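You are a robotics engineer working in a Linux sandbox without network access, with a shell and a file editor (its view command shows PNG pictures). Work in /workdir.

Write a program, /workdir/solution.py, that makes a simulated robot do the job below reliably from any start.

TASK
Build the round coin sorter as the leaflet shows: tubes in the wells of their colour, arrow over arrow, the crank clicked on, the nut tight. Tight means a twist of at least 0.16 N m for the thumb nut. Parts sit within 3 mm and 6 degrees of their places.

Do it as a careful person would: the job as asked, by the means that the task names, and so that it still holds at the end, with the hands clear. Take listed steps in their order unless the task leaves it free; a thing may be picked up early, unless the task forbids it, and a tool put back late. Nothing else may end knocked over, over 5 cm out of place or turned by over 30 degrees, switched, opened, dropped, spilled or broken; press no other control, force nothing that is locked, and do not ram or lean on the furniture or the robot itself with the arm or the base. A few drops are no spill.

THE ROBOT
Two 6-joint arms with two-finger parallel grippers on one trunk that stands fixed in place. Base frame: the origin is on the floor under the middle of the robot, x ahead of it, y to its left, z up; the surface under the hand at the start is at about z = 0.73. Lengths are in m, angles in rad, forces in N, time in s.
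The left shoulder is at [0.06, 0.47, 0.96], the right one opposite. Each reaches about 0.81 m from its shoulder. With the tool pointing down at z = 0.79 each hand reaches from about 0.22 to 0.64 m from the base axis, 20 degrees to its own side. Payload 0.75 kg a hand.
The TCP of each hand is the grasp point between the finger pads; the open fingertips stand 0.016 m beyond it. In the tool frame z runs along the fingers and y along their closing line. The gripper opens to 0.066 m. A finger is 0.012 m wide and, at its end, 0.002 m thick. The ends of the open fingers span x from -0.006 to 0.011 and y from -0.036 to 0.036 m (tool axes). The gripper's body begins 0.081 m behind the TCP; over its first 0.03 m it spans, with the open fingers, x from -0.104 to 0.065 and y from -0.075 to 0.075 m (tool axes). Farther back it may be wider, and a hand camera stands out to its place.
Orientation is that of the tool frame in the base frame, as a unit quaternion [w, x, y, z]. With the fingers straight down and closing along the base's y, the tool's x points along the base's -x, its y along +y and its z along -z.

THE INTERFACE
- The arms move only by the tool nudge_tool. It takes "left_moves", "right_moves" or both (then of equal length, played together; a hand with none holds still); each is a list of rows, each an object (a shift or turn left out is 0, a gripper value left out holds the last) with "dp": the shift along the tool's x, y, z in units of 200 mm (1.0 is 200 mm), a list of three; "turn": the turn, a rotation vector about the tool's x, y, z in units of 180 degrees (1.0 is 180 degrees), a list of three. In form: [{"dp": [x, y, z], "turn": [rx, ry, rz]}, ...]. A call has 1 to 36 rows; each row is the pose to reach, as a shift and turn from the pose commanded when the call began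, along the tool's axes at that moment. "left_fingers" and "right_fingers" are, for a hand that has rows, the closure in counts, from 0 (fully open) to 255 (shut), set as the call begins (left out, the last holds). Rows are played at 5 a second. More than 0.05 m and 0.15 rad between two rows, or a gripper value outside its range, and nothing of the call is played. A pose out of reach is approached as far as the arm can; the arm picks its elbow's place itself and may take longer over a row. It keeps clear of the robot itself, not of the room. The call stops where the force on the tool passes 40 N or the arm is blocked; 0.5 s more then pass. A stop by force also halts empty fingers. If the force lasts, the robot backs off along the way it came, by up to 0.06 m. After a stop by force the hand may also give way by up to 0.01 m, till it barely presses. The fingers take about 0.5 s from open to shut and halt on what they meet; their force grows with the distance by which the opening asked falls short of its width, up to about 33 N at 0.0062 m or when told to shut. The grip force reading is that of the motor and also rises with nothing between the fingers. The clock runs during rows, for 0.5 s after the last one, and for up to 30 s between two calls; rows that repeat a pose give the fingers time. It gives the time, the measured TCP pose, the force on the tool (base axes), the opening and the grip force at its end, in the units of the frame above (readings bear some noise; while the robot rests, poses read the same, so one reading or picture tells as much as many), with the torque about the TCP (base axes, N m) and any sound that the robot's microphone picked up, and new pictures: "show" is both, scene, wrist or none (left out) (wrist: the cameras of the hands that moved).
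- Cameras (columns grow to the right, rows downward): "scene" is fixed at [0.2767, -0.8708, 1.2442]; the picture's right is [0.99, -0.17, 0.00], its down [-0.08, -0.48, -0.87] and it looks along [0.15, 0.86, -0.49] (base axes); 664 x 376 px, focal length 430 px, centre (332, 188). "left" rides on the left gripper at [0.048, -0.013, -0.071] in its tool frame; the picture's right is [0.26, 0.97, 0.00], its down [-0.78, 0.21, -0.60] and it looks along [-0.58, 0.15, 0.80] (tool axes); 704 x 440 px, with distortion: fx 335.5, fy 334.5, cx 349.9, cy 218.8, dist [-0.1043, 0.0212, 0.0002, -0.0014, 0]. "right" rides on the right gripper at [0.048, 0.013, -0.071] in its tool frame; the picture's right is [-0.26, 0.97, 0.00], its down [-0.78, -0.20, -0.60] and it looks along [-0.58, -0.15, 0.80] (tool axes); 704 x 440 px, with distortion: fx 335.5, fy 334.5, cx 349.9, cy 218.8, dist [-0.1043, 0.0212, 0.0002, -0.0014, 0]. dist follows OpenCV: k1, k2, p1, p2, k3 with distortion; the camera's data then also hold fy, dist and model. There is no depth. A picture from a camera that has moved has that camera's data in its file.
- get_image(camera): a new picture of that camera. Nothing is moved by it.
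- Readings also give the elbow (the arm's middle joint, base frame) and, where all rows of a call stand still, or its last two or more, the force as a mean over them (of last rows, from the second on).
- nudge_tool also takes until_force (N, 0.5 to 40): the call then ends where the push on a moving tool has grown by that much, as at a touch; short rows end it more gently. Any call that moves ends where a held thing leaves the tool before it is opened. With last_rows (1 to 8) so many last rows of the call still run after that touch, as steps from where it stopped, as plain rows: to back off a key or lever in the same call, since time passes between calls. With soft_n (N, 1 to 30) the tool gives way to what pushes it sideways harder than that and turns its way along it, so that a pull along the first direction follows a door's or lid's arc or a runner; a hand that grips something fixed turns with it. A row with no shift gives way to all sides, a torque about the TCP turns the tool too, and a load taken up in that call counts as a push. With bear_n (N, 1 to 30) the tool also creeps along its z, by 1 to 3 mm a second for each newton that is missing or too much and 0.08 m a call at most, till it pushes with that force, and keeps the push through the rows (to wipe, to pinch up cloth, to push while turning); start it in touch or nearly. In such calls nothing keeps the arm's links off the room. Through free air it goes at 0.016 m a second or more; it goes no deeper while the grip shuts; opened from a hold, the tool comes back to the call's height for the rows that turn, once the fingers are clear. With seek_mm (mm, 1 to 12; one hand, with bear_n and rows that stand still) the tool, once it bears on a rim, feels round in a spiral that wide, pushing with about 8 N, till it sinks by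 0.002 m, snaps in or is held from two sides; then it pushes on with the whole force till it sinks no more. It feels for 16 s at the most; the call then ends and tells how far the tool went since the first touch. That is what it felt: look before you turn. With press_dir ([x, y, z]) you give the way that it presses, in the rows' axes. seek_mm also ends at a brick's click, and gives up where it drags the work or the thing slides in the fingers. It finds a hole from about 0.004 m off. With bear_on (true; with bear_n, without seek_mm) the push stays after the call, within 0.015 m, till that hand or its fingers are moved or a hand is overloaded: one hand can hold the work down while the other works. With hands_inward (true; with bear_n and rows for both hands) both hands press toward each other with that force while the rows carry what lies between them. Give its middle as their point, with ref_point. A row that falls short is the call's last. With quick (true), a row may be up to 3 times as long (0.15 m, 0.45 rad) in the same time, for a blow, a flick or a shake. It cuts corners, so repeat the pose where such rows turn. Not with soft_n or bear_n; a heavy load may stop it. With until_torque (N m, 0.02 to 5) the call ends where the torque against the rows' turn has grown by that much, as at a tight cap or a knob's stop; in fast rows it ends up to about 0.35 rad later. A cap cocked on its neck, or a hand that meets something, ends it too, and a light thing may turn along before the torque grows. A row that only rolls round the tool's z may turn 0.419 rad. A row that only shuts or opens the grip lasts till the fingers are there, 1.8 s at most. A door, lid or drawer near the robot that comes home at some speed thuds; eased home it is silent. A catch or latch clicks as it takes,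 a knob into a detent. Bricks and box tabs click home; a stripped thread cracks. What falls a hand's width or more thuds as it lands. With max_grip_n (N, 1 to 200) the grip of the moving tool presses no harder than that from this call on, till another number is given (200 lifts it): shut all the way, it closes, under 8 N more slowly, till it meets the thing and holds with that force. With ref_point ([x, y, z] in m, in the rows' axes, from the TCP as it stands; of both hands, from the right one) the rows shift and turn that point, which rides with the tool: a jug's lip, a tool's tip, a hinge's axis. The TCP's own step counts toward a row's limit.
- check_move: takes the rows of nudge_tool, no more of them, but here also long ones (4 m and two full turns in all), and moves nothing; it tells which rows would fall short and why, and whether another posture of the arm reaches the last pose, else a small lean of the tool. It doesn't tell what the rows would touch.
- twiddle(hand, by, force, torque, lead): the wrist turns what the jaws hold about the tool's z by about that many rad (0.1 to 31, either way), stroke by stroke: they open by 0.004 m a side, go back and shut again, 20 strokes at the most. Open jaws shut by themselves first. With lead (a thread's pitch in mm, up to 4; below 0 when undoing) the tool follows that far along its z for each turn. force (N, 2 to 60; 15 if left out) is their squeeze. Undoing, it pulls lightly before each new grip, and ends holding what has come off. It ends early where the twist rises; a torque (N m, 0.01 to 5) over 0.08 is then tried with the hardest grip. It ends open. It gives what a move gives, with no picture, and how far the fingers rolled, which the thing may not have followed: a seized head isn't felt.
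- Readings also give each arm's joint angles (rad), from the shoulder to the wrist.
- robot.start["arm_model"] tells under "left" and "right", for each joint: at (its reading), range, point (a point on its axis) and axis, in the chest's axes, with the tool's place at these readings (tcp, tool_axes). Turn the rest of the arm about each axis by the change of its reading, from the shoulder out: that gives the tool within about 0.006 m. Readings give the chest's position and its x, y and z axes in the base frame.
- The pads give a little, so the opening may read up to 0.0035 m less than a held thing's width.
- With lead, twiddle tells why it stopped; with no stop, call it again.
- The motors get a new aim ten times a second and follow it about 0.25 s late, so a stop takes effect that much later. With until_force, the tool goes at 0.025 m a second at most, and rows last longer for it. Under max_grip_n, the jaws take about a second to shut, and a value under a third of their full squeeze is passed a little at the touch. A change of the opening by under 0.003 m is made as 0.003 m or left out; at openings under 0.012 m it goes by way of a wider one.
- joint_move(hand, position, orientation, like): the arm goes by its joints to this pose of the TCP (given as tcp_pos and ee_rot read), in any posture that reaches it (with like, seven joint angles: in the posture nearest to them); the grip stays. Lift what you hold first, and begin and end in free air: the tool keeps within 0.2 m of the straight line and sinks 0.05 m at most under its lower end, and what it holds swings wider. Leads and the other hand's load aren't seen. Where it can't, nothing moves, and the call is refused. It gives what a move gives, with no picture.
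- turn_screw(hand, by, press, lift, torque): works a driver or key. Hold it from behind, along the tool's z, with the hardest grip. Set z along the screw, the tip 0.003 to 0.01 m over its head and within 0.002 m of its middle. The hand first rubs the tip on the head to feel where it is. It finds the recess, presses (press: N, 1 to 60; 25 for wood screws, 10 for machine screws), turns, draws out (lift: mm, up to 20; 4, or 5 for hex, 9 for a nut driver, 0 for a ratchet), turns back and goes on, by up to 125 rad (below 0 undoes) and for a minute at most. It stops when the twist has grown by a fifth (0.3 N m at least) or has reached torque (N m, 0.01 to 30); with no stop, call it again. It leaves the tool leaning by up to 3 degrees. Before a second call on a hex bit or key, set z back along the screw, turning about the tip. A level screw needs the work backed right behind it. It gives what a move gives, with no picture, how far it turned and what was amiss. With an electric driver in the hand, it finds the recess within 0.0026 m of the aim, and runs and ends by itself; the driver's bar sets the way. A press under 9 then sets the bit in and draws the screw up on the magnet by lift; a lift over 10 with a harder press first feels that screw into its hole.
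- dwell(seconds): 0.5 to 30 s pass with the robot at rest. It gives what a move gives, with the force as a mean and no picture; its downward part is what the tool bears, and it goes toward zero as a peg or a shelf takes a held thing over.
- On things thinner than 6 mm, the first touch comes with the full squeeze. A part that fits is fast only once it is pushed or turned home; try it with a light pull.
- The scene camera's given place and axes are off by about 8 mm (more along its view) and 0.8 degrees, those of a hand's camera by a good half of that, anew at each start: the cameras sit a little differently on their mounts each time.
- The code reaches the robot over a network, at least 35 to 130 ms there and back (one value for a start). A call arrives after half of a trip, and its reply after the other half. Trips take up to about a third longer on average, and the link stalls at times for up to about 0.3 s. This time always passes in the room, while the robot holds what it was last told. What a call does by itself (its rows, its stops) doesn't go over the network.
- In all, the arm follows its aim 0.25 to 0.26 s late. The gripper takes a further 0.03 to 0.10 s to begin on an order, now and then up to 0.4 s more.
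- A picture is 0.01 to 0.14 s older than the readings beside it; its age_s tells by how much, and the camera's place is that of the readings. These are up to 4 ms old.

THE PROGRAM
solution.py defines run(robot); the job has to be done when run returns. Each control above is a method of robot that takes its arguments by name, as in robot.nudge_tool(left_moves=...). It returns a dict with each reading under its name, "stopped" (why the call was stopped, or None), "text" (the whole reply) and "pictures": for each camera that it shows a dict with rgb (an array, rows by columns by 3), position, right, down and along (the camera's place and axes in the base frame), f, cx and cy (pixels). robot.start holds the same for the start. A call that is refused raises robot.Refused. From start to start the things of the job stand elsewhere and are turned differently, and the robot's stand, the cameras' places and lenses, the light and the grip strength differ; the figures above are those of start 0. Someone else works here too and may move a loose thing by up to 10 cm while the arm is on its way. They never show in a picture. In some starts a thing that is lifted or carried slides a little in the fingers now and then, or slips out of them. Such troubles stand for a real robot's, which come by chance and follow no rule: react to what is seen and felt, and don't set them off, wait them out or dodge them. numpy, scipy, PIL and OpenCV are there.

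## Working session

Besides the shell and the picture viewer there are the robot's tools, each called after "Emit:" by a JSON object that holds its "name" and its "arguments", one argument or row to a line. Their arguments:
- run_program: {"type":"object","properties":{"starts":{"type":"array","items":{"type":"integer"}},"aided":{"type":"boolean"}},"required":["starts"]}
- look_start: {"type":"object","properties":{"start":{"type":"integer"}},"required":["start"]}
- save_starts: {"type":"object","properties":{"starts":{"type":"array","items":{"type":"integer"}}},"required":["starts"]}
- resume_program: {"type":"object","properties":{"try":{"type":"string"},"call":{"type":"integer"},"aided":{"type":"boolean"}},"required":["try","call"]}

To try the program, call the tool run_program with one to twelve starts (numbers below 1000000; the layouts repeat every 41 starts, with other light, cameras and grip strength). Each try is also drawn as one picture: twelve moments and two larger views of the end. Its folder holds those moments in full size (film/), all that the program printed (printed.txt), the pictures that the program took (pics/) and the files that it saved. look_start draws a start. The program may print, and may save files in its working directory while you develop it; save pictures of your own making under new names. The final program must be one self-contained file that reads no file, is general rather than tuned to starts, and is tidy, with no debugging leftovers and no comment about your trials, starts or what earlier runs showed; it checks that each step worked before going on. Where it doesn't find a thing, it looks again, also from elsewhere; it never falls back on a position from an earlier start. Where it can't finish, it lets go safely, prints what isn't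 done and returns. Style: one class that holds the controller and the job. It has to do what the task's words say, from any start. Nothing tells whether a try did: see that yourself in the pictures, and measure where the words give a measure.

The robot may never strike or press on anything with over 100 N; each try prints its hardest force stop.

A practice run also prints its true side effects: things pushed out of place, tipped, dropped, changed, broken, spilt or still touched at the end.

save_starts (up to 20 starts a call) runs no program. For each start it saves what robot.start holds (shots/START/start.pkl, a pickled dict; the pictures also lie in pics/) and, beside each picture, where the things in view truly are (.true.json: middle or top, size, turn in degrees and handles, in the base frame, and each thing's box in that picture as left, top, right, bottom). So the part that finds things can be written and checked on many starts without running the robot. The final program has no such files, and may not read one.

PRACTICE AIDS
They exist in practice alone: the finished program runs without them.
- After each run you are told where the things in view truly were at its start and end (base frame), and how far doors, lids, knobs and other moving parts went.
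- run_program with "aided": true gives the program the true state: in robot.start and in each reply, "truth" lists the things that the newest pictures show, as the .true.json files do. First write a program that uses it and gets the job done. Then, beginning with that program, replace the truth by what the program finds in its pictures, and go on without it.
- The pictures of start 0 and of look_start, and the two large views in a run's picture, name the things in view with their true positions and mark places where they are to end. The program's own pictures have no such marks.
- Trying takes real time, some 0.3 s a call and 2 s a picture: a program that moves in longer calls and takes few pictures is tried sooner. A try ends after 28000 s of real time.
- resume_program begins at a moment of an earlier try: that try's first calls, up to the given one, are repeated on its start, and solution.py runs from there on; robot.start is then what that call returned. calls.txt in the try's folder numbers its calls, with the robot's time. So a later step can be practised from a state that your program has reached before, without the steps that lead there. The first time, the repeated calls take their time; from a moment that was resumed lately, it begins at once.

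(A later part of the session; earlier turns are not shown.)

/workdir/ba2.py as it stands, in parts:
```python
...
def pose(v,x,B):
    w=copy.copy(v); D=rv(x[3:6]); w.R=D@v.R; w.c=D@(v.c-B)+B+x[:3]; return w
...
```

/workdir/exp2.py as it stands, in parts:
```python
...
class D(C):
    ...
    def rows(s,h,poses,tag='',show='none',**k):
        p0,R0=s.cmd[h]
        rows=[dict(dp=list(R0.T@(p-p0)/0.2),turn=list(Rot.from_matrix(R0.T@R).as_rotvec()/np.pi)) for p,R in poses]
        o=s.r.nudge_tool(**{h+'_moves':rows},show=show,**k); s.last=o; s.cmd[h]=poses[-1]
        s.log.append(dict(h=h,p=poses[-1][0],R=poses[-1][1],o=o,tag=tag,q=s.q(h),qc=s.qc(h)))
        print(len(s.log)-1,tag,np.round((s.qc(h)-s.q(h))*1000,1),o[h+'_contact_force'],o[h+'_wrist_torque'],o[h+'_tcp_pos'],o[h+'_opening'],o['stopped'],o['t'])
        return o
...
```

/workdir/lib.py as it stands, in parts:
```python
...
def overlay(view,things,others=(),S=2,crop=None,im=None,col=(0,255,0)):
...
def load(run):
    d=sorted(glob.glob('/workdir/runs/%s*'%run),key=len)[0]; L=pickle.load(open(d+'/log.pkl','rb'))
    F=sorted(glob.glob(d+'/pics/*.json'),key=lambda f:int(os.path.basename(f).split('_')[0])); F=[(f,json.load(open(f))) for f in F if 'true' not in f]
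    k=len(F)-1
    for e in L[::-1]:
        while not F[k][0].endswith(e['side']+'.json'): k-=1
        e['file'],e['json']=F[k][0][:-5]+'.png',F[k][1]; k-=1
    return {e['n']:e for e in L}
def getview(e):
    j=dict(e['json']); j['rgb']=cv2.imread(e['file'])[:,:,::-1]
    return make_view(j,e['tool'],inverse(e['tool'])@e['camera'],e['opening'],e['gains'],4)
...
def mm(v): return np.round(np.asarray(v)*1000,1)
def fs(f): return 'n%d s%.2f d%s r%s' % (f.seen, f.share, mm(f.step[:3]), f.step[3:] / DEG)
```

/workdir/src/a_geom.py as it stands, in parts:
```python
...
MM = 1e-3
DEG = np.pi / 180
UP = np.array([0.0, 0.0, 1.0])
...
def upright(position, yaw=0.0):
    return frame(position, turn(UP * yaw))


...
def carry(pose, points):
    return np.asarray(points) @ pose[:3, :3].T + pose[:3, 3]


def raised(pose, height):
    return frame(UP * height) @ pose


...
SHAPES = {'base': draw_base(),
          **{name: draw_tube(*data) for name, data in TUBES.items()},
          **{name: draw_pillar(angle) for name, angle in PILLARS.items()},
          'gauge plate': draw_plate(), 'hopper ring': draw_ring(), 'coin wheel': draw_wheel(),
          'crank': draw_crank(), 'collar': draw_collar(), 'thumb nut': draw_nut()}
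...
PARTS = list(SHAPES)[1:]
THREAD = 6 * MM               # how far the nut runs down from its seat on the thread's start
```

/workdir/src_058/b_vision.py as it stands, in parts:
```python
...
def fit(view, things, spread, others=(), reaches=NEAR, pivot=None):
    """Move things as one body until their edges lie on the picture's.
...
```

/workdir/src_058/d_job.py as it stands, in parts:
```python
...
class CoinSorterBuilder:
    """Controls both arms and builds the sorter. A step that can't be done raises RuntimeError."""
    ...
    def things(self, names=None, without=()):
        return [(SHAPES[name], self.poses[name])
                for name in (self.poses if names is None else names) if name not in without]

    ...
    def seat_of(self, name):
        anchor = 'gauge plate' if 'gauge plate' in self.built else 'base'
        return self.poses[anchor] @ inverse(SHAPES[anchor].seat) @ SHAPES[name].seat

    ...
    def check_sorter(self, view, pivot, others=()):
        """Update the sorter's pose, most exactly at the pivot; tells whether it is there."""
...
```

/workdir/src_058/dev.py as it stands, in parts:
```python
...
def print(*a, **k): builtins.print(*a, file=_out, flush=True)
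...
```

```bash
cd /workdir && cat > t73.py <<'E'
from lib import *
exec(compile(open('src/d_job.py').read(),'d','exec'))
L=load('059_start34'); rows=[]
spread=np.r_[1*MM,1*MM,2*MM,1*DEG,1*DEG,5*DEG]
for n in(377,379,381):
    e=L[n]; v=getview(e); name='fourth pillar'; form=SHAPES[name]
    b=CoinSorterBuilder.__new__(CoinSorterBuilder); b.poses=dict(e['poses']); b.built=e['built']
    top=carry(b.seat_of(name),UP*form.height); b.check_sorter(v,top,[(form,b.seat_of(name))])
    place=b.seat_of(name); sorter=b.things(b.built,[name]); ims=[]
    for h in np.arange(0,form.entry+4*MM,4*MM):
        f=fit(v,[(form,raised(place,h))],spread,sorter); print(n,h,fs(f),mm(f.pose[:3,3]-place[:3,3]))
        ims.append(overlay(v,[(form,f.pose)],sorter,S=5,crop=180))
    ims=[overlay(v,[(form,place)],sorter,S=5,crop=180,col=(0,0,255))]+ims
    rows.append(np.hstack(ims))
cv2.imwrite('v/m23.png',np.vstack(rows))
E
python3 t73.py
```

```text
377 0.0 n81 s0.89 d[-0.7  1.   3.2] r[-0.31 -0.57  0.  ] [-0.7  1.   3.2]
377 0.004 n81 s0.88 d[-1.1  1.3  0.6] r[-0.53 -0.71  0.  ] [-1.1  1.3  4.6]
377 0.008 n81 s0.54 d[-0.4  0.8  0.5] r[-0.5  -0.91 -0.  ] [-0.4  0.8  8.5]
377 0.012 n81 s0.53 d[-0.6  0.7  2. ] r[-0.35 -0.64  0.01] [-0.6  0.7 14. ]
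377 0.016 n81 s0.53 d[-0.9  0.7  1.7] r[-0.2   0.01  0.01] [-0.9  0.7 17.7]
379 0.0 n81 s0.89 d[-1.3  0.2  3.7] r[ 0.06 -0.83 -0.  ] [-1.3  0.2  3.7]
379 0.004 n81 s0.90 d[-1.8  0.2  1.3] r[ 0.07 -1.12  0.01] [-1.8  0.2  5.3]
379 0.008 n81 s0.62 d[-2.1  0.3 -1.6] r[ 0.11 -1.03  0.  ] [-2.1  0.3  6.4]
379 0.012 n81 s0.48 d[-1.5  0.1  0.9] r[0.18 1.04 0.01] [-1.5  0.1 12.9]
379 0.016 n81 s0.49 d[-2.5  0.4 -0.4] r[ 0.36  0.59 -0.02] [-2.5  0.4 15.6]
381 0.0 n81 s0.89 d[-0.1  1.4  3.5] r[-0.39 -0.01  0.  ] [-0.1  1.4  3.5]
381 0.004 n81 s0.91 d[0.  1.9 1. ] r[-0.65  0.06 -0.  ] [0.  1.9 5. ]
381 0.008 n81 s0.91 d[ 0.1  2.4 -1.4] r[-0.94  0.09 -0.  ] [0.1 2.4 6.6]
381 0.012 n81 s0.93 d[ 0.2  2.9 -3.9] r[-1.21  0.13  0.01] [0.2 2.9 8.1]
381 0.016 n81 s0.49 d[0.2 1.9 0.4] r[-0.07 -0.43 -0.  ] [ 0.2  1.9 16.4]
```

View /workdir/v/m23.png

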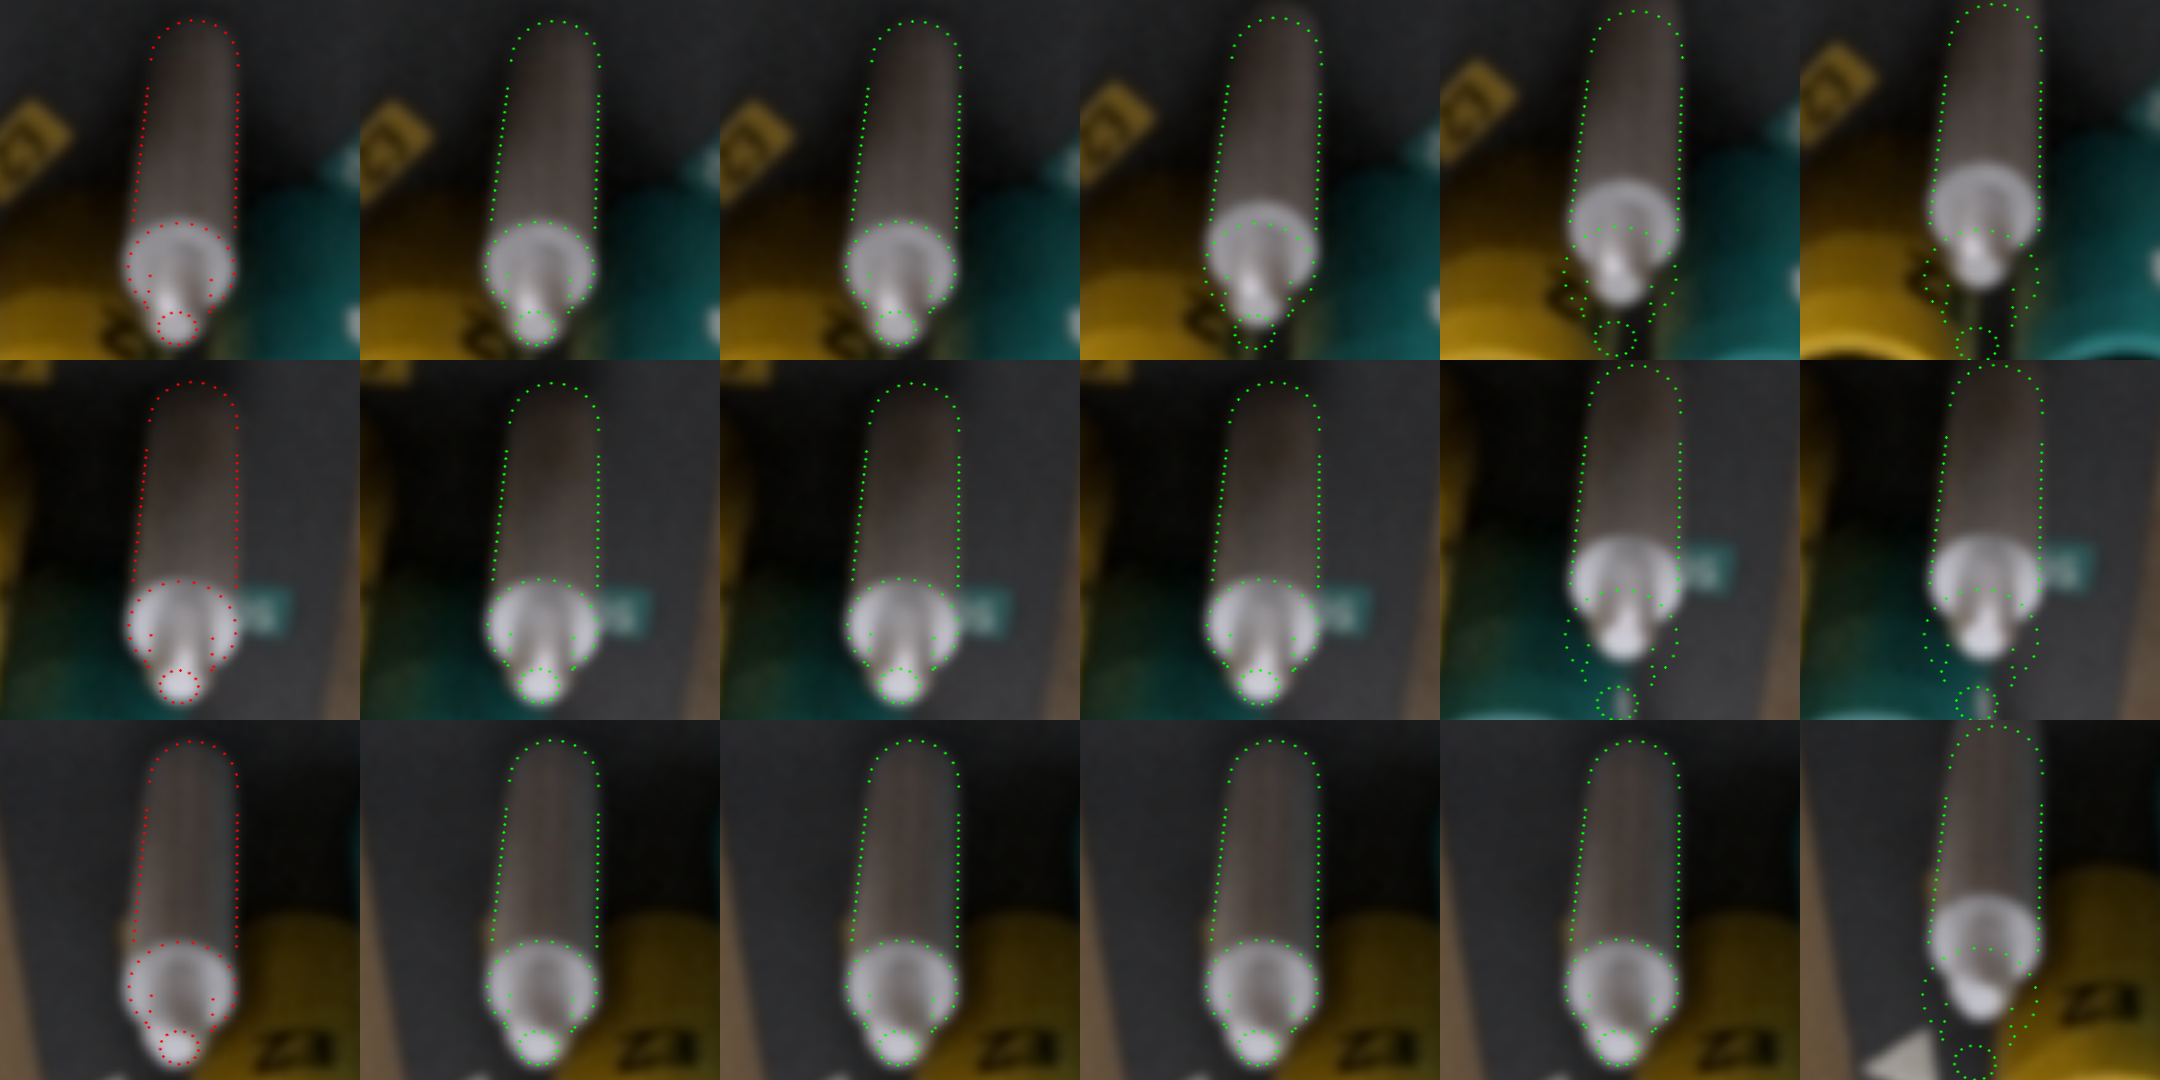

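```bash
cd /workdir && cat > t74.py <<'E'
from lib import *
import multiprocessing as mp, collections
cv2.setNumThreads(1)
exec(compile(open('src/d_job.py').read(),'d','exec'))
def collect():
    D=[]
    for d in sorted(glob.glob('runs/0[3-5]*')):
        if not os.path.exists(d+'/log.pkl'): continue
        try: L=load(os.path.basename(d))
        except Exception: continue
        for k in sorted(L):
            e=L[k]
            if e['by']=='look_at/inspect':
                e=dict(e,run=d); e['name']=PARTS[min(len(e['built'])-1,len(PARTS)-1)]; e['depth']=THREAD*(len(e['built'])>len(PARTS)); D.append(e)
    return D
ZS=(2,1,0.6)
def one(e):
    v=getview(e); name=e['name']; form=SHAPES[name]
    b=CoinSorterBuilder.__new__(CoinSorterBuilder); b.poses=dict(e['poses']); b.built=e['built']
    top=carry(b.seat_of(name),UP*form.height)
    if not b.check_sorter(v,top,[(form,b.seat_of(name))]): return None
    sorter=b.things(b.built,[name]); out={}
    for z in ZS:
        spread=np.r_[1*MM,1*MM,z*MM,1*DEG,1*DEG,5*DEG]
        for delta in (0,4,6):
            place=raised(b.seat_of(name),-e['depth']-delta*MM)
            gs=[raised(place,h)@upright((0,0,0),yaw*DEG) for h in np.arange(0,min(form.entry,12*MM)+4*MM,4*MM) for yaw in((0,10,20) if name=='thumb nut' else(0,))]
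            out[z,delta]=[(f.share,*mm(f.pose[:3,3]-place[:3,3])) for f in(fit(v,[(form,g)],spread,sorter) for g in gs)]
    return out
if __name__=='__main__':
    D=collect(); print(collections.Counter(e['name'].split()[-1] for e in D))
    step={'tube':4,'pillar':1}; cnt=collections.Counter(); S=[]
    for e in D:
        k=e['name'].split()[-1]; cnt[k]+=1
        if cnt[k]%step.get(k,2)==0 or k=='nut': S.append(e)
    t=time.time()
    with mp.Pool(2) as p: R=p.map(one,S,4)
    pickle.dump(([{k:e[k] for k in('run','n','name','depth')} for e in S],R),open('r74.pkl','wb')); print(len(S),time.time()-t)
E
OMP_NUM_THREADS=1 OPENBLAS_NUM_THREADS=1 timeout 570 python3 t74.py; cat > t75.py <<'E'
import pickle,numpy as np,collections
np.set_printoptions(suppress=True,linewidth=200,precision=2)
S,R=pickle.load(open('r74.pkl','rb'))
def verdict(fs):
    a=np.array(fs); seated=np.linalg.norm(a[:,1:],axis=1)<2.6; i=(a[:,0]+.08*seated).argmax()
    return (bool(seated[i]) if a[i,0]>.5 else None),a[i]
g=collections.defaultdict(list)
for e,r in zip(S,R):
    if r: g[e['name'].split()[-1]+('-tight' if e['depth'] else '')].append((e,r))
for k,v in g.items():
    print(k,len(v))
    for z in(2,1,.6):
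        print('   z',z,'| seated: rejected',sum(not verdict(r[z,0])[0] for e,r in v),'| 4 high: passed',sum(bool(verdict(r[z,4])[0]) for e,r in v),'| 6 high: passed',sum(bool(verdict(r[z,6])[0]) for e,r in v),'| dist',np.percentile([np.linalg.norm(r[z,0][0][1:]) for e,r in v],[50,95,99,100]))
for e,r in zip(S,R):
    if r and not all(verdict(r[z,0])[0] for z in(2,1,.6)): print(e['run'],e['n'],e['name'],*[verdict(r[z,0]) for z in(2,1,.6)])
E
python3 t75.py
```

```text
Counter({'tube': 663, 'pillar': 346, 'nut': 138, 'plate': 77, 'ring': 77, 'wheel': 77, 'crank': 67, 'collar': 67})
829 426.80664253234863
tube 165
   z 2 | seated: rejected 0 | 4 high: passed 0 | 6 high: passed 0 | dist [0.78 1.42 1.73 2.09]
   z 1 | seated: rejected 0 | 4 high: passed 10 | 6 high: passed 0 | dist [0.73 1.28 1.59 1.69]
   z 0.6 | seated: rejected 0 | 4 high: passed 50 | 6 high: passed 0 | dist [0.65 1.16 1.38 1.42]
pillar 346
   z 2 | seated: rejected 24 | 4 high: passed 181 | 6 high: passed 27 | dist [0.85 2.71 3.51 3.93]
   z 1 | seated: rejected 3 | 4 high: passed 337 | 6 high: passed 240 | dist [0.63 1.32 1.68 2.29]
   z 0.6 | seated: rejected 3 | 4 high: passed 334 | 6 high: passed 231 | dist [0.51 0.99 1.26 2.32]
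nut 72
   z 2 | seated: rejected 3 | 4 high: passed 0 | 6 high: passed 1 | dist [0.58 1.13 1.32 1.42]
   z 1 | seated: rejected 3 | 4 high: passed 9 | 6 high: passed 2 | dist [0.52 0.93 1.2  1.24]
   z 0.6 | seated: rejected 3 | 4 high: passed 54 | 6 high: passed 3 | dist [0.48 0.94 1.23 1.26]
nut-tight 65
   z 2 | seated: rejected 0 | 4 high: passed 0 | 6 high: passed 0 | dist [0.9  2.14 2.4  2.44]
   z 1 | seated: rejected 0 | 4 high: passed 3 | 6 high: passed 0 | dist [0.73 1.67 1.89 1.93]
   z 0.6 | seated: rejected 0 | 4 high: passed 48 | 6 high: passed 0 | dist [0.55 1.32 1.74 1.92]
plate 38
   z 2 | seated: rejected 0 | 4 high: passed 0 | 6 high: passed 0 | dist [0.87 2.01 2.27 2.34]
   z 1 | seated: rejected 0 | 4 high: passed 0 | 6 high: passed 0 | dist [0.88 2.01 2.27 2.34]
   z 0.6 | seated: rejected 0 | 4 high: passed 0 | 6 high: passed 0 | dist [0.86 2.   2.18 2.25]
ring 38
   z 2 | seated: rejected 0 | 4 high: passed 0 | 6 high: passed 0 | dist [1.07 1.68 1.81 1.88]
   z 1 | seated: rejected 0 | 4 high: passed 0 | 6 high: passed 0 | dist [1.07 1.7  1.82 1.88]
   z 0.6 | seated: rejected 0 | 4 high: passed 1 | 6 high: passed 0 | dist [1.06 1.7  1.78 1.81]
wheel 38
   z 2 | seated: rejected 0 | 4 high: passed 0 | 6 high: passed 0 | dist [0.99 1.48 1.54 1.57]
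   z 1 | seated: rejected 0 | 4 high: passed 0 | 6 high: passed 0 | dist [0.98 1.41 1.5  1.5 ]
   z 0.6 | seated: rejected 0 | 4 high: passed 0 | 6 high: passed 0 | dist [0.93 1.32 1.37 1.4 ]
crank 33
   z 2 | seated: rejected 0 | 4 high: passed 11 | 6 high: passed 0 | dist [1.17 2.29 2.69 2.84]
   z 1 | seated: rejected 0 | 4 high: passed 22 | 6 high: passed 0 | dist [1.08 1.68 1.72 1.73]
   z 0.6 | seated: rejected 0 | 4 high: passed 31 | 6 high: passed 5 | dist [0.81 1.06 1.13 1.16]
collar 33
   z 2 | seated: rejected 0 | 4 high: passed 0 | 6 high: passed 0 | dist [0.95 1.7  2.01 2.12]
   z 1 | seated: rejected 0 | 4 high: passed 14 | 6 high: passed 1 | dist [0.87 1.5  1.64 1.69]
   z 0.6 | seated: rejected 0 | 4 high: passed 15 | 6 high: passed 0 | dist [0.81 1.37 1.54 1.59]
runs/030_start17 349 fourth pillar (False, array([ 0.84,  0.  , -0.2 ,  4.  ])) (True, array([ 0.8,  0.4, -0.4,  1.2])) (True, array([ 0.79, -0.  , -0.1 ,  0.4 ]))
runs/032_start51 334 third pillar (None, array([ 0.23,  0.2 , -0.2 ,  5.7 ])) (None, array([ 0.21,  1.9 , -0.8 ,  1.  ])) (None, array([ 0.21,  2.1 , -0.9 ,  0.4 ]))
runs/032_start51 336 third pillar (None, array([ 0.21, -0.4 ,  0.5 ,  6.8 ])) (None, array([0.17, 1.6 , 1.1 , 0.7 ])) (None, array([0.18, 1.7 , 1.4 , 0.3 ]))
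runs/032_start51 338 third pillar (None, array([ 0.26, -1.  ,  0.1 ,  5.6 ])) (None, array([ 0.26, -1.  ,  1.  ,  8.1 ])) (None, array([ 0.26, -1.1 ,  1.  ,  8.  ]))
runs/033_start42 351 fourth pillar (False, array([ 0.93, -0.8 ,  0.2 ,  3.  ])) (True, array([ 0.93, -0.4 , -0.2 ,  1.5 ])) (True, array([ 0.94, -0.2 , -0.4 ,  0.6 ]))
runs/033_start42 353 fourth pillar (False, array([ 0.96, -1.2 , -0.6 ,  3.  ])) (True, array([ 0.96, -0.6 , -0.5 ,  1.4 ])) (True, array([ 0.96, -0.3 , -0.5 ,  0.6 ]))
runs/033_start42 355 fourth pillar (False, array([0.95, 0.2 , 0.4 , 2.9 ])) (True, array([ 0.95,  0.2 , -0.1 ,  1.4 ])) (True, array([ 0.96,  0.2 , -0.4 ,  0.6 ]))
runs/033_start42 381 fourth pillar (False, array([ 0.94, -1.2 ,  0.1 ,  2.8 ])) (True, array([ 0.94, -0.9 , -0.3 ,  1.4 ])) (True, array([ 0.93, -0.6 , -0.4 ,  0.6 ]))
runs/033_start42 383 fourth pillar (False, array([ 0.96, -1.3 , -0.6 ,  2.8 ])) (True, array([ 0.96, -0.8 , -0.5 ,  1.3 ])) (True, array([ 0.96, -0.5 , -0.5 ,  0.6 ]))
runs/033_start42 385 fourth pillar (False, array([ 0.94, -0.2 ,  0.4 ,  2.6 ])) (True, array([ 0.94, -0.2 , -0.1 ,  1.3 ])) (True, array([ 0.94, -0.2 , -0.4 ,  0.6 ]))
runs/042_start100 353 fourth pillar (False, array([ 0.89, -0.8 ,  0.6 ,  2.5 ])) (True, array([ 0.89, -0.4 ,  0.3 ,  1.2 ])) (True, array([ 0.89, -0.3 ,  0.2 ,  0.5 ]))
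runs/045_start139 340 fourth pillar (False, array([ 0.79, -1.1 ,  0.2 ,  4.1 ])) (True, array([ 0.74, -0.7 , -0.  ,  1.1 ])) (True, array([ 0.74, -0.7 , -0.1 ,  0.4 ]))
runs/045_start139 342 fourth pillar (False, array([ 0.76, -1.  , -0.9 ,  2.8 ])) (True, array([ 0.77, -0.7 , -0.8 ,  1.2 ])) (True, array([ 0.77, -0.6 , -0.8 ,  0.5 ]))
runs/045_start139 344 fourth pillar (False, array([0.85, 0.4 , 0.9 , 3.4 ])) (True, array([0.84, 0.5 , 0.2 , 1.3 ])) (True, array([ 0.85,  0.5 , -0.1 ,  0.6 ]))
runs/045_start98 575 thumb nut (None, array([0.41, 0.5 , 0.8 , 0.7 ])) (None, array([0.43, 0.6 , 0.9 , 0.6 ])) (None, array([0.42, 0.7 , 1.  , 0.1 ]))
runs/045_start98 577 thumb nut (None, array([0.41, 0.2 , 0.6 , 1.4 ])) (None, array([0.39, 0.2 , 0.9 , 0.4 ])) (None, array([0.4, 0.2, 1.2, 0.1]))
runs/045_start98 579 thumb nut (None, array([0.47, 0.4 , 0.6 , 0.9 ])) (None, array([0.48, 0.6 , 0.6 , 0.6 ])) (None, array([0.47, 0.7 , 0.6 , 0.3 ]))
runs/046_start166 348 fourth pillar (False, array([ 0.83, -0.8 ,  0.1 ,  3.  ])) (True, array([ 0.83, -0.4 , -0.2 ,  1.4 ])) (True, array([ 0.8, -0.2, -0.4,  0.6]))
runs/046_start166 350 fourth pillar (False, array([ 0.83, -1.1 , -0.5 ,  3.4 ])) (True, array([ 0.84, -0.4 , -0.3 ,  1.3 ])) (True, array([ 0.85, -0.2 , -0.3 ,  0.6 ]))
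runs/046_start166 352 fourth pillar (False, array([0.89, 0.2 , 0.7 , 3.4 ])) (True, array([0.89, 0.1 , 0.1 , 1.5 ])) (True, array([ 0.89,  0.1 , -0.3 ,  0.6 ]))
runs/046_start166 374 fourth pillar (False, array([ 0.84, -0.8 ,  0.6 ,  3.7 ])) (True, array([ 0.85, -0.1 ,  0.  ,  1.3 ])) (True, array([ 0.84,  0.1 , -0.2 ,  0.5 ]))
runs/051_start170 363 fourth pillar (False, array([ 0.85, -1.  ,  0.9 ,  4.  ])) (True, array([ 0.87, -0.3 ,  0.2 ,  1.2 ])) (True, array([ 0.82, -0.2 ,  0.1 ,  0.5 ]))
runs/051_start170 365 fourth pillar (False, array([ 0.9, -1. , -0.2,  2.9])) (True, array([ 0.9, -0.4, -0.1,  1.3])) (True, array([ 0.9, -0.2, -0.1,  0.5]))
runs/051_start170 367 fourth pillar (False, array([0.93, 0.4 , 0.9 , 2.7 ])) (True, array([0.93, 0.3 , 0.4 , 1.3 ])) (True, array([0.93, 0.3 , 0.2 , 0.6 ]))
runs/059_start34 377 fourth pillar (False, array([ 0.89, -0.7 ,  1.  ,  3.2 ])) (True, array([ 0.86, -0.4 ,  0.5 ,  1.4 ])) (True, array([ 0.86, -0.2 ,  0.2 ,  0.6 ]))
runs/059_start34 379 fourth pillar (False, array([ 0.9, -1.8,  0.2,  5.3])) (True, array([ 0.89, -0.6 ,  0.2 ,  1.6 ])) (True, array([ 0.88, -0.3 ,  0.1 ,  0.6 ]))
runs/059_start34 381 fourth pillar (False, array([0.93, 0.2 , 2.9 , 8.1 ])) (True, array([ 0.86, -0.2 ,  0.7 ,  1.5 ])) (True, array([ 0.88, -0.3 ,  0.4 ,  0.6 ]))
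```

```bash
cd /workdir && sed -e 's/^ZS=.*/ZS=((.5,2,.5),(.5,1.5,.5),(.35,2,.35),(.5,2,1))/' -e 's/spread=np.r_\[1\*MM,1\*MM,z\*MM,1\*DEG,1\*DEG,5\*DEG\]/spread=np.r_[z[0]*MM,z[0]*MM,z[1]*MM,z[2]*DEG,z[2]*DEG,5*DEG]/' -e 's/r74.pkl/r76.pkl/' -e "s/step={'tube':4,'pillar':1}/step={'tube':6,'pillar':1}/" t74.py > t76.py && OMP_NUM_THREADS=1 OPENBLAS_NUM_THREADS=1 timeout 578 python3 t76.py; sed -e 's/r74.pkl/r76.pkl/' -e 's/in(2,1,.6)/in((.5,2,.5),(.5,1.5,.5),(.35,2,.35),(.5,2,1))/g' t75.py > t77.py; python3 t77.py | cut -c1-250
```

```text
Counter({'tube': 663, 'pillar': 346, 'nut': 138, 'plate': 77, 'ring': 77, 'wheel': 77, 'crank': 67, 'collar': 67})
774 505.3702359199524
tube 110
   z (0.5, 2, 0.5) | seated: rejected 0 | 4 high: passed 0 | 6 high: passed 0 | dist [0.54 0.87 1.15 1.4 ]
   z (0.5, 1.5, 0.5) | seated: rejected 0 | 4 high: passed 0 | 6 high: passed 0 | dist [0.54 0.86 1.1  1.4 ]
   z (0.35, 2, 0.35) | seated: rejected 0 | 4 high: passed 0 | 6 high: passed 0 | dist [0.46 0.81 1.14 1.37]
   z (0.5, 2, 1) | seated: rejected 0 | 4 high: passed 0 | 6 high: passed 0 | dist [0.51 0.87 1.1  1.4 ]
pillar 346
   z (0.5, 2, 0.5) | seated: rejected 3 | 4 high: passed 107 | 6 high: passed 4 | dist [0.7  1.78 2.29 4.59]
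   z (0.5, 1.5, 0.5) | seated: rejected 3 | 4 high: passed 214 | 6 high: passed 6 | dist [0.62 1.5  1.92 3.83]
   z (0.35, 2, 0.35) | seated: rejected 3 | 4 high: passed 52 | 6 high: passed 1 | dist [0.64 1.34 1.8  5.24]
   z (0.5, 2, 1) | seated: rejected 6 | 4 high: passed 178 | 6 high: passed 19 | dist [0.73 2.06 2.67 4.28]
nut 72
   z (0.5, 2, 0.5) | seated: rejected 3 | 4 high: passed 0 | 6 high: passed 1 | dist [0.53 1.09 1.77 1.84]
   z (0.5, 1.5, 0.5) | seated: rejected 3 | 4 high: passed 0 | 6 high: passed 2 | dist [0.52 1.09 1.57 1.74]
   z (0.35, 2, 0.35) | seated: rejected 3 | 4 high: passed 0 | 6 high: passed 1 | dist [0.52 1.12 1.95 2.02]
   z (0.5, 2, 1) | seated: rejected 3 | 4 high: passed 0 | 6 high: passed 1 | dist [0.54 1.06 1.88 1.95]
nut-tight 65
   z (0.5, 2, 0.5) | seated: rejected 0 | 4 high: passed 0 | 6 high: passed 0 | dist [0.75 1.94 2.2  2.48]
   z (0.5, 1.5, 0.5) | seated: rejected 0 | 4 high: passed 0 | 6 high: passed 0 | dist [0.73 1.87 2.14 2.41]
   z (0.35, 2, 0.35) | seated: rejected 0 | 4 high: passed 0 | 6 high: passed 0 | dist [0.67 1.77 2.26 2.74]
   z (0.5, 2, 1) | seated: rejected 0 | 4 high: passed 0 | 6 high: passed 0 | dist [0.73 1.86 2.18 2.45]
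plate 38
   z (0.5, 2, 0.5) | seated: rejected 0 | 4 high: passed 0 | 6 high: passed 0 | dist [0.87 2.01 2.27 2.34]
   z (0.5, 1.5, 0.5) | seated: rejected 0 | 4 high: passed 0 | 6 high: passed 0 | dist [0.87 2.01 2.27 2.34]
   z (0.35, 2, 0.35) | seated: rejected 0 | 4 high: passed 0 | 6 high: passed 0 | dist [0.87 2.   2.24 2.34]
   z (0.5, 2, 1) | seated: rejected 0 | 4 high: passed 0 | 6 high: passed 0 | dist [0.87 2.01 2.27 2.34]
ring 38
   z (0.5, 2, 0.5) | seated: rejected 0 | 4 high: passed 0 | 6 high: passed 0 | dist [1.08 1.64 1.78 1.81]
   z (0.5, 1.5, 0.5) | seated: rejected 0 | 4 high: passed 0 | 6 high: passed 0 | dist [1.08 1.7  1.78 1.81]
   z (0.35, 2, 0.35) | seated: rejected 0 | 4 high: passed 0 | 6 high: passed 0 | dist [1.07 1.64 1.78 1.81]
   z (0.5, 2, 1) | seated: rejected 0 | 4 high: passed 0 | 6 high: passed 0 | dist [1.1  1.64 1.78 1.81]
wheel 38
   z (0.5, 2, 0.5) | seated: rejected 0 | 4 high: passed 0 | 6 high: passed 0 | dist [0.98 1.33 1.37 1.4 ]
   z (0.5, 1.5, 0.5) | seated: rejected 0 | 4 high: passed 0 | 6 high: passed 0 | dist [0.93 1.33 1.37 1.4 ]
   z (0.35, 2, 0.35) | seated: rejected 0 | 4 high: passed 0 | 6 high: passed 0 | dist [0.91 1.25 1.31 1.33]
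   z (0.5, 2, 1) | seated: rejected 0 | 4 high: passed 0 | 6 high: passed 0 | dist [0.96 1.33 1.37 1.4 ]
crank 33
   z (0.5, 2, 0.5) | seated: rejected 0 | 4 high: passed 9 | 6 high: passed 0 | dist [1.11 1.64 1.86 1.95]
   z (0.5, 1.5, 0.5) | seated: rejected 0 | 4 high: passed 10 | 6 high: passed 0 | dist [1.1  1.48 1.74 1.85]
   z (0.35, 2, 0.35) | seated: rejected 0 | 4 high: passed 7 | 6 high: passed 0 | dist [0.97 1.51 1.66 1.73]
   z (0.5, 2, 1) | seated: rejected 0 | 4 high: passed 9 | 6 high: passed 0 | dist [1.12 1.75 1.89 1.95]
collar 33
   z (0.5, 2, 0.5) | seated: rejected 0 | 4 high: passed 1 | 6 high: passed 0 | dist [0.81 1.28 1.38 1.42]
   z (0.5, 1.5, 0.5) | seated: rejected 0 | 4 high: passed 5 | 6 high: passed 0 | dist [0.81 1.29 1.32 1.34]
   z (0.35, 2, 0.35) | seated: rejected 0 | 4 high: passed 5 | 6 high: passed 0 | dist [0.81 1.46 1.67 1.75]
   z (0.5, 2, 1) | seated: rejected 0 | 4 high: passed 1 | 6 high: passed 0 | dist [0.81 1.27 1.39 1.42]
runs/030_start17 349 fourth pillar (True, array([ 0.79, -0.2 ,  0.2 ,  1.2 ])) (True, array([ 0.79, -0.2 ,  0.2 ,  1.  ])) (True, array([ 0.79, -0.2 ,  0.1 ,  0.7 ])) (False, array([ 0.84, -0.  , -0.  ,  4.1 ]))
runs/032_start51 334 third pillar (None, array([0.2, 0.6, 0.3, 5.7])) (None, array([0.2, 0.7, 0.2, 5.4])) (None, array([0.2, 0.5, 0.3, 6. ])) (None, array([0.2, 0.5, 0.1, 5.7]))
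runs/032_start51 336 third pillar (None, array([ 0.21, -0.1 ,  0.3 ,  6.1 ])) (None, array([ 0.21, -0.7 ,  0.1 ,  8.4 ])) (None, array([ 0.21, -0.3 ,  0.2 ,  6.8 ])) (None, array([ 0.2, -0.1,  0.1,  6.8]))
runs/032_start51 338 third pillar (None, array([ 0.19,  0.1 ,  0.2 , -1.2 ])) (None, array([ 0.16, -0.  ,  0.3 , -1.  ])) (None, array([ 0.19, -0.1 ,  0.1 , -1.6 ])) (None, array([ 0.17,  0.  , -0.1 ,  0.7 ]))
runs/045_start98 575 thumb nut (None, array([0.44, 0.2 , 0.4 , 1.2 ])) (None, array([0.41, 0.2 , 0.5 , 1.4 ])) (None, array([0.43, 0.  , 0.2 , 1.6 ])) (None, array([0.43, 0.1 , 0.4 , 1.8 ]))
runs/045_start98 577 thumb nut (None, array([0.39, 0.2 , 0.3 , 1.8 ])) (None, array([0.39, 0.2 , 0.4 , 1.6 ])) (None, array([0.37, 0.2 , 0.2 , 2.  ])) (None, array([0.38, 0.3 , 0.3 , 1.6 ]))
runs/045_start98 579 thumb nut (None, array([ 0.48, -0.5 ,  0.5 ,  2.4 ])) (None, array([0.48, 0.3 , 0.6 , 1.  ])) (None, array([ 0.47, -0.  ,  0.5 ,  1.6 ])) (None, array([ 0.48, -0.2 ,  0.5 ,  1.8 ]))
runs/046_start166 352 fourth pillar (True, array([0.89, 0.2 , 0.4 , 2.4 ])) (True, array([0.89, 0.1 , 0.2 , 2.1 ])) (True, array([0.89, 0.1 , 0.2 , 2.  ])) (False, array([0.89, 0.2 , 0.4 , 2.6 ]))
runs/059_start34 379 fourth pillar (True, array([ 0.89, -0.6 ,  0.1 ,  2.  ])) (True, array([ 0.89, -0.6 ,  0.1 ,  1.7 ])) (True, array([ 0.89, -0.4 ,  0.1 ,  1.1 ])) (False, array([ 0.91, -0.9 ,  0.2 ,  4.1 ]))
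```

```bash
cd /workdir && grep -n "spread" src/d_job.py && cmp solution.py final_058.py && echo same && wc -l src/*.py && cat t51.py
```

```text
299:            spread = LOOSE if form is SHAPES[name] else TUMBLED
300:            for found in sightings(view, form, centre, radius, yaws, spread, count=6):
347:        form, spread = SHAPES['base'], np.r_[[0.02] * 3, 0.08, 0.08, 0.2]
349:            for found in sightings(view, form, centre + UP * height, radius, yaws, spread):
352:                found = fit(view, [(form, found.pose)], spread)
354:                rival = fit(view, [(SHAPES['gauge plate'], raised(found.pose, -4 * MM))], spread)
528:        floor, spread = pose @ inverse(form.rest), np.r_[[5 * MM] * 3, TUMBLED[3:]]
530:        fits = sightings(self.look(arm), form, floor[:3, 3], 24 * MM, yaws, spread)
566:        spread = np.r_[2 * MM, 2 * MM, 0.7 * MM, 0.002, 0.002, 0.02]
569:            found = fit(view, self.things(self.built, covered), spread,
641:        spread = np.r_[3 * MM, 1 * MM, 3 * MM, 2 * DEG, 5 * DEG, 3 * DEG]
644:            return fit(local, [(form, grip)], spread, sorter, FAR, PAD)
798:        spread = np.r_[1 * MM, 1 * MM, 2 * MM, 1 * DEG, 1 * DEG, 5 * DEG]
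810:            fits = [fit(view, [(form, guess)], spread, sorter) for guess in guesses]
same
  287 src/a_geom.py
  256 src/b_vision.py
  143 src/c_arm.py
  911 src/d_job.py
  134 src/dev.py
 1731 total
import glob,sys,cv2,numpy as np,os
ims=[]
for d in sorted(glob.glob('runs/%s_*'%sys.argv[1])):
    f=sorted(glob.glob(d+'/pics/*.png'),key=lambda f:int(os.path.basename(f).split('_')[0]))[-1]
    im=cv2.imread(f)[20:380,170:530]; cv2.putText(im,d.split('start')[1],(5,25),0,.9,(0,255,255),2); ims.append(im)
while len(ims)%4: ims.append(ims[0]*0)
cv2.imwrite('v/m.png',np.vstack([np.hstack(ims[i:i+4]) for i in range(0,len(ims),4)]))
```

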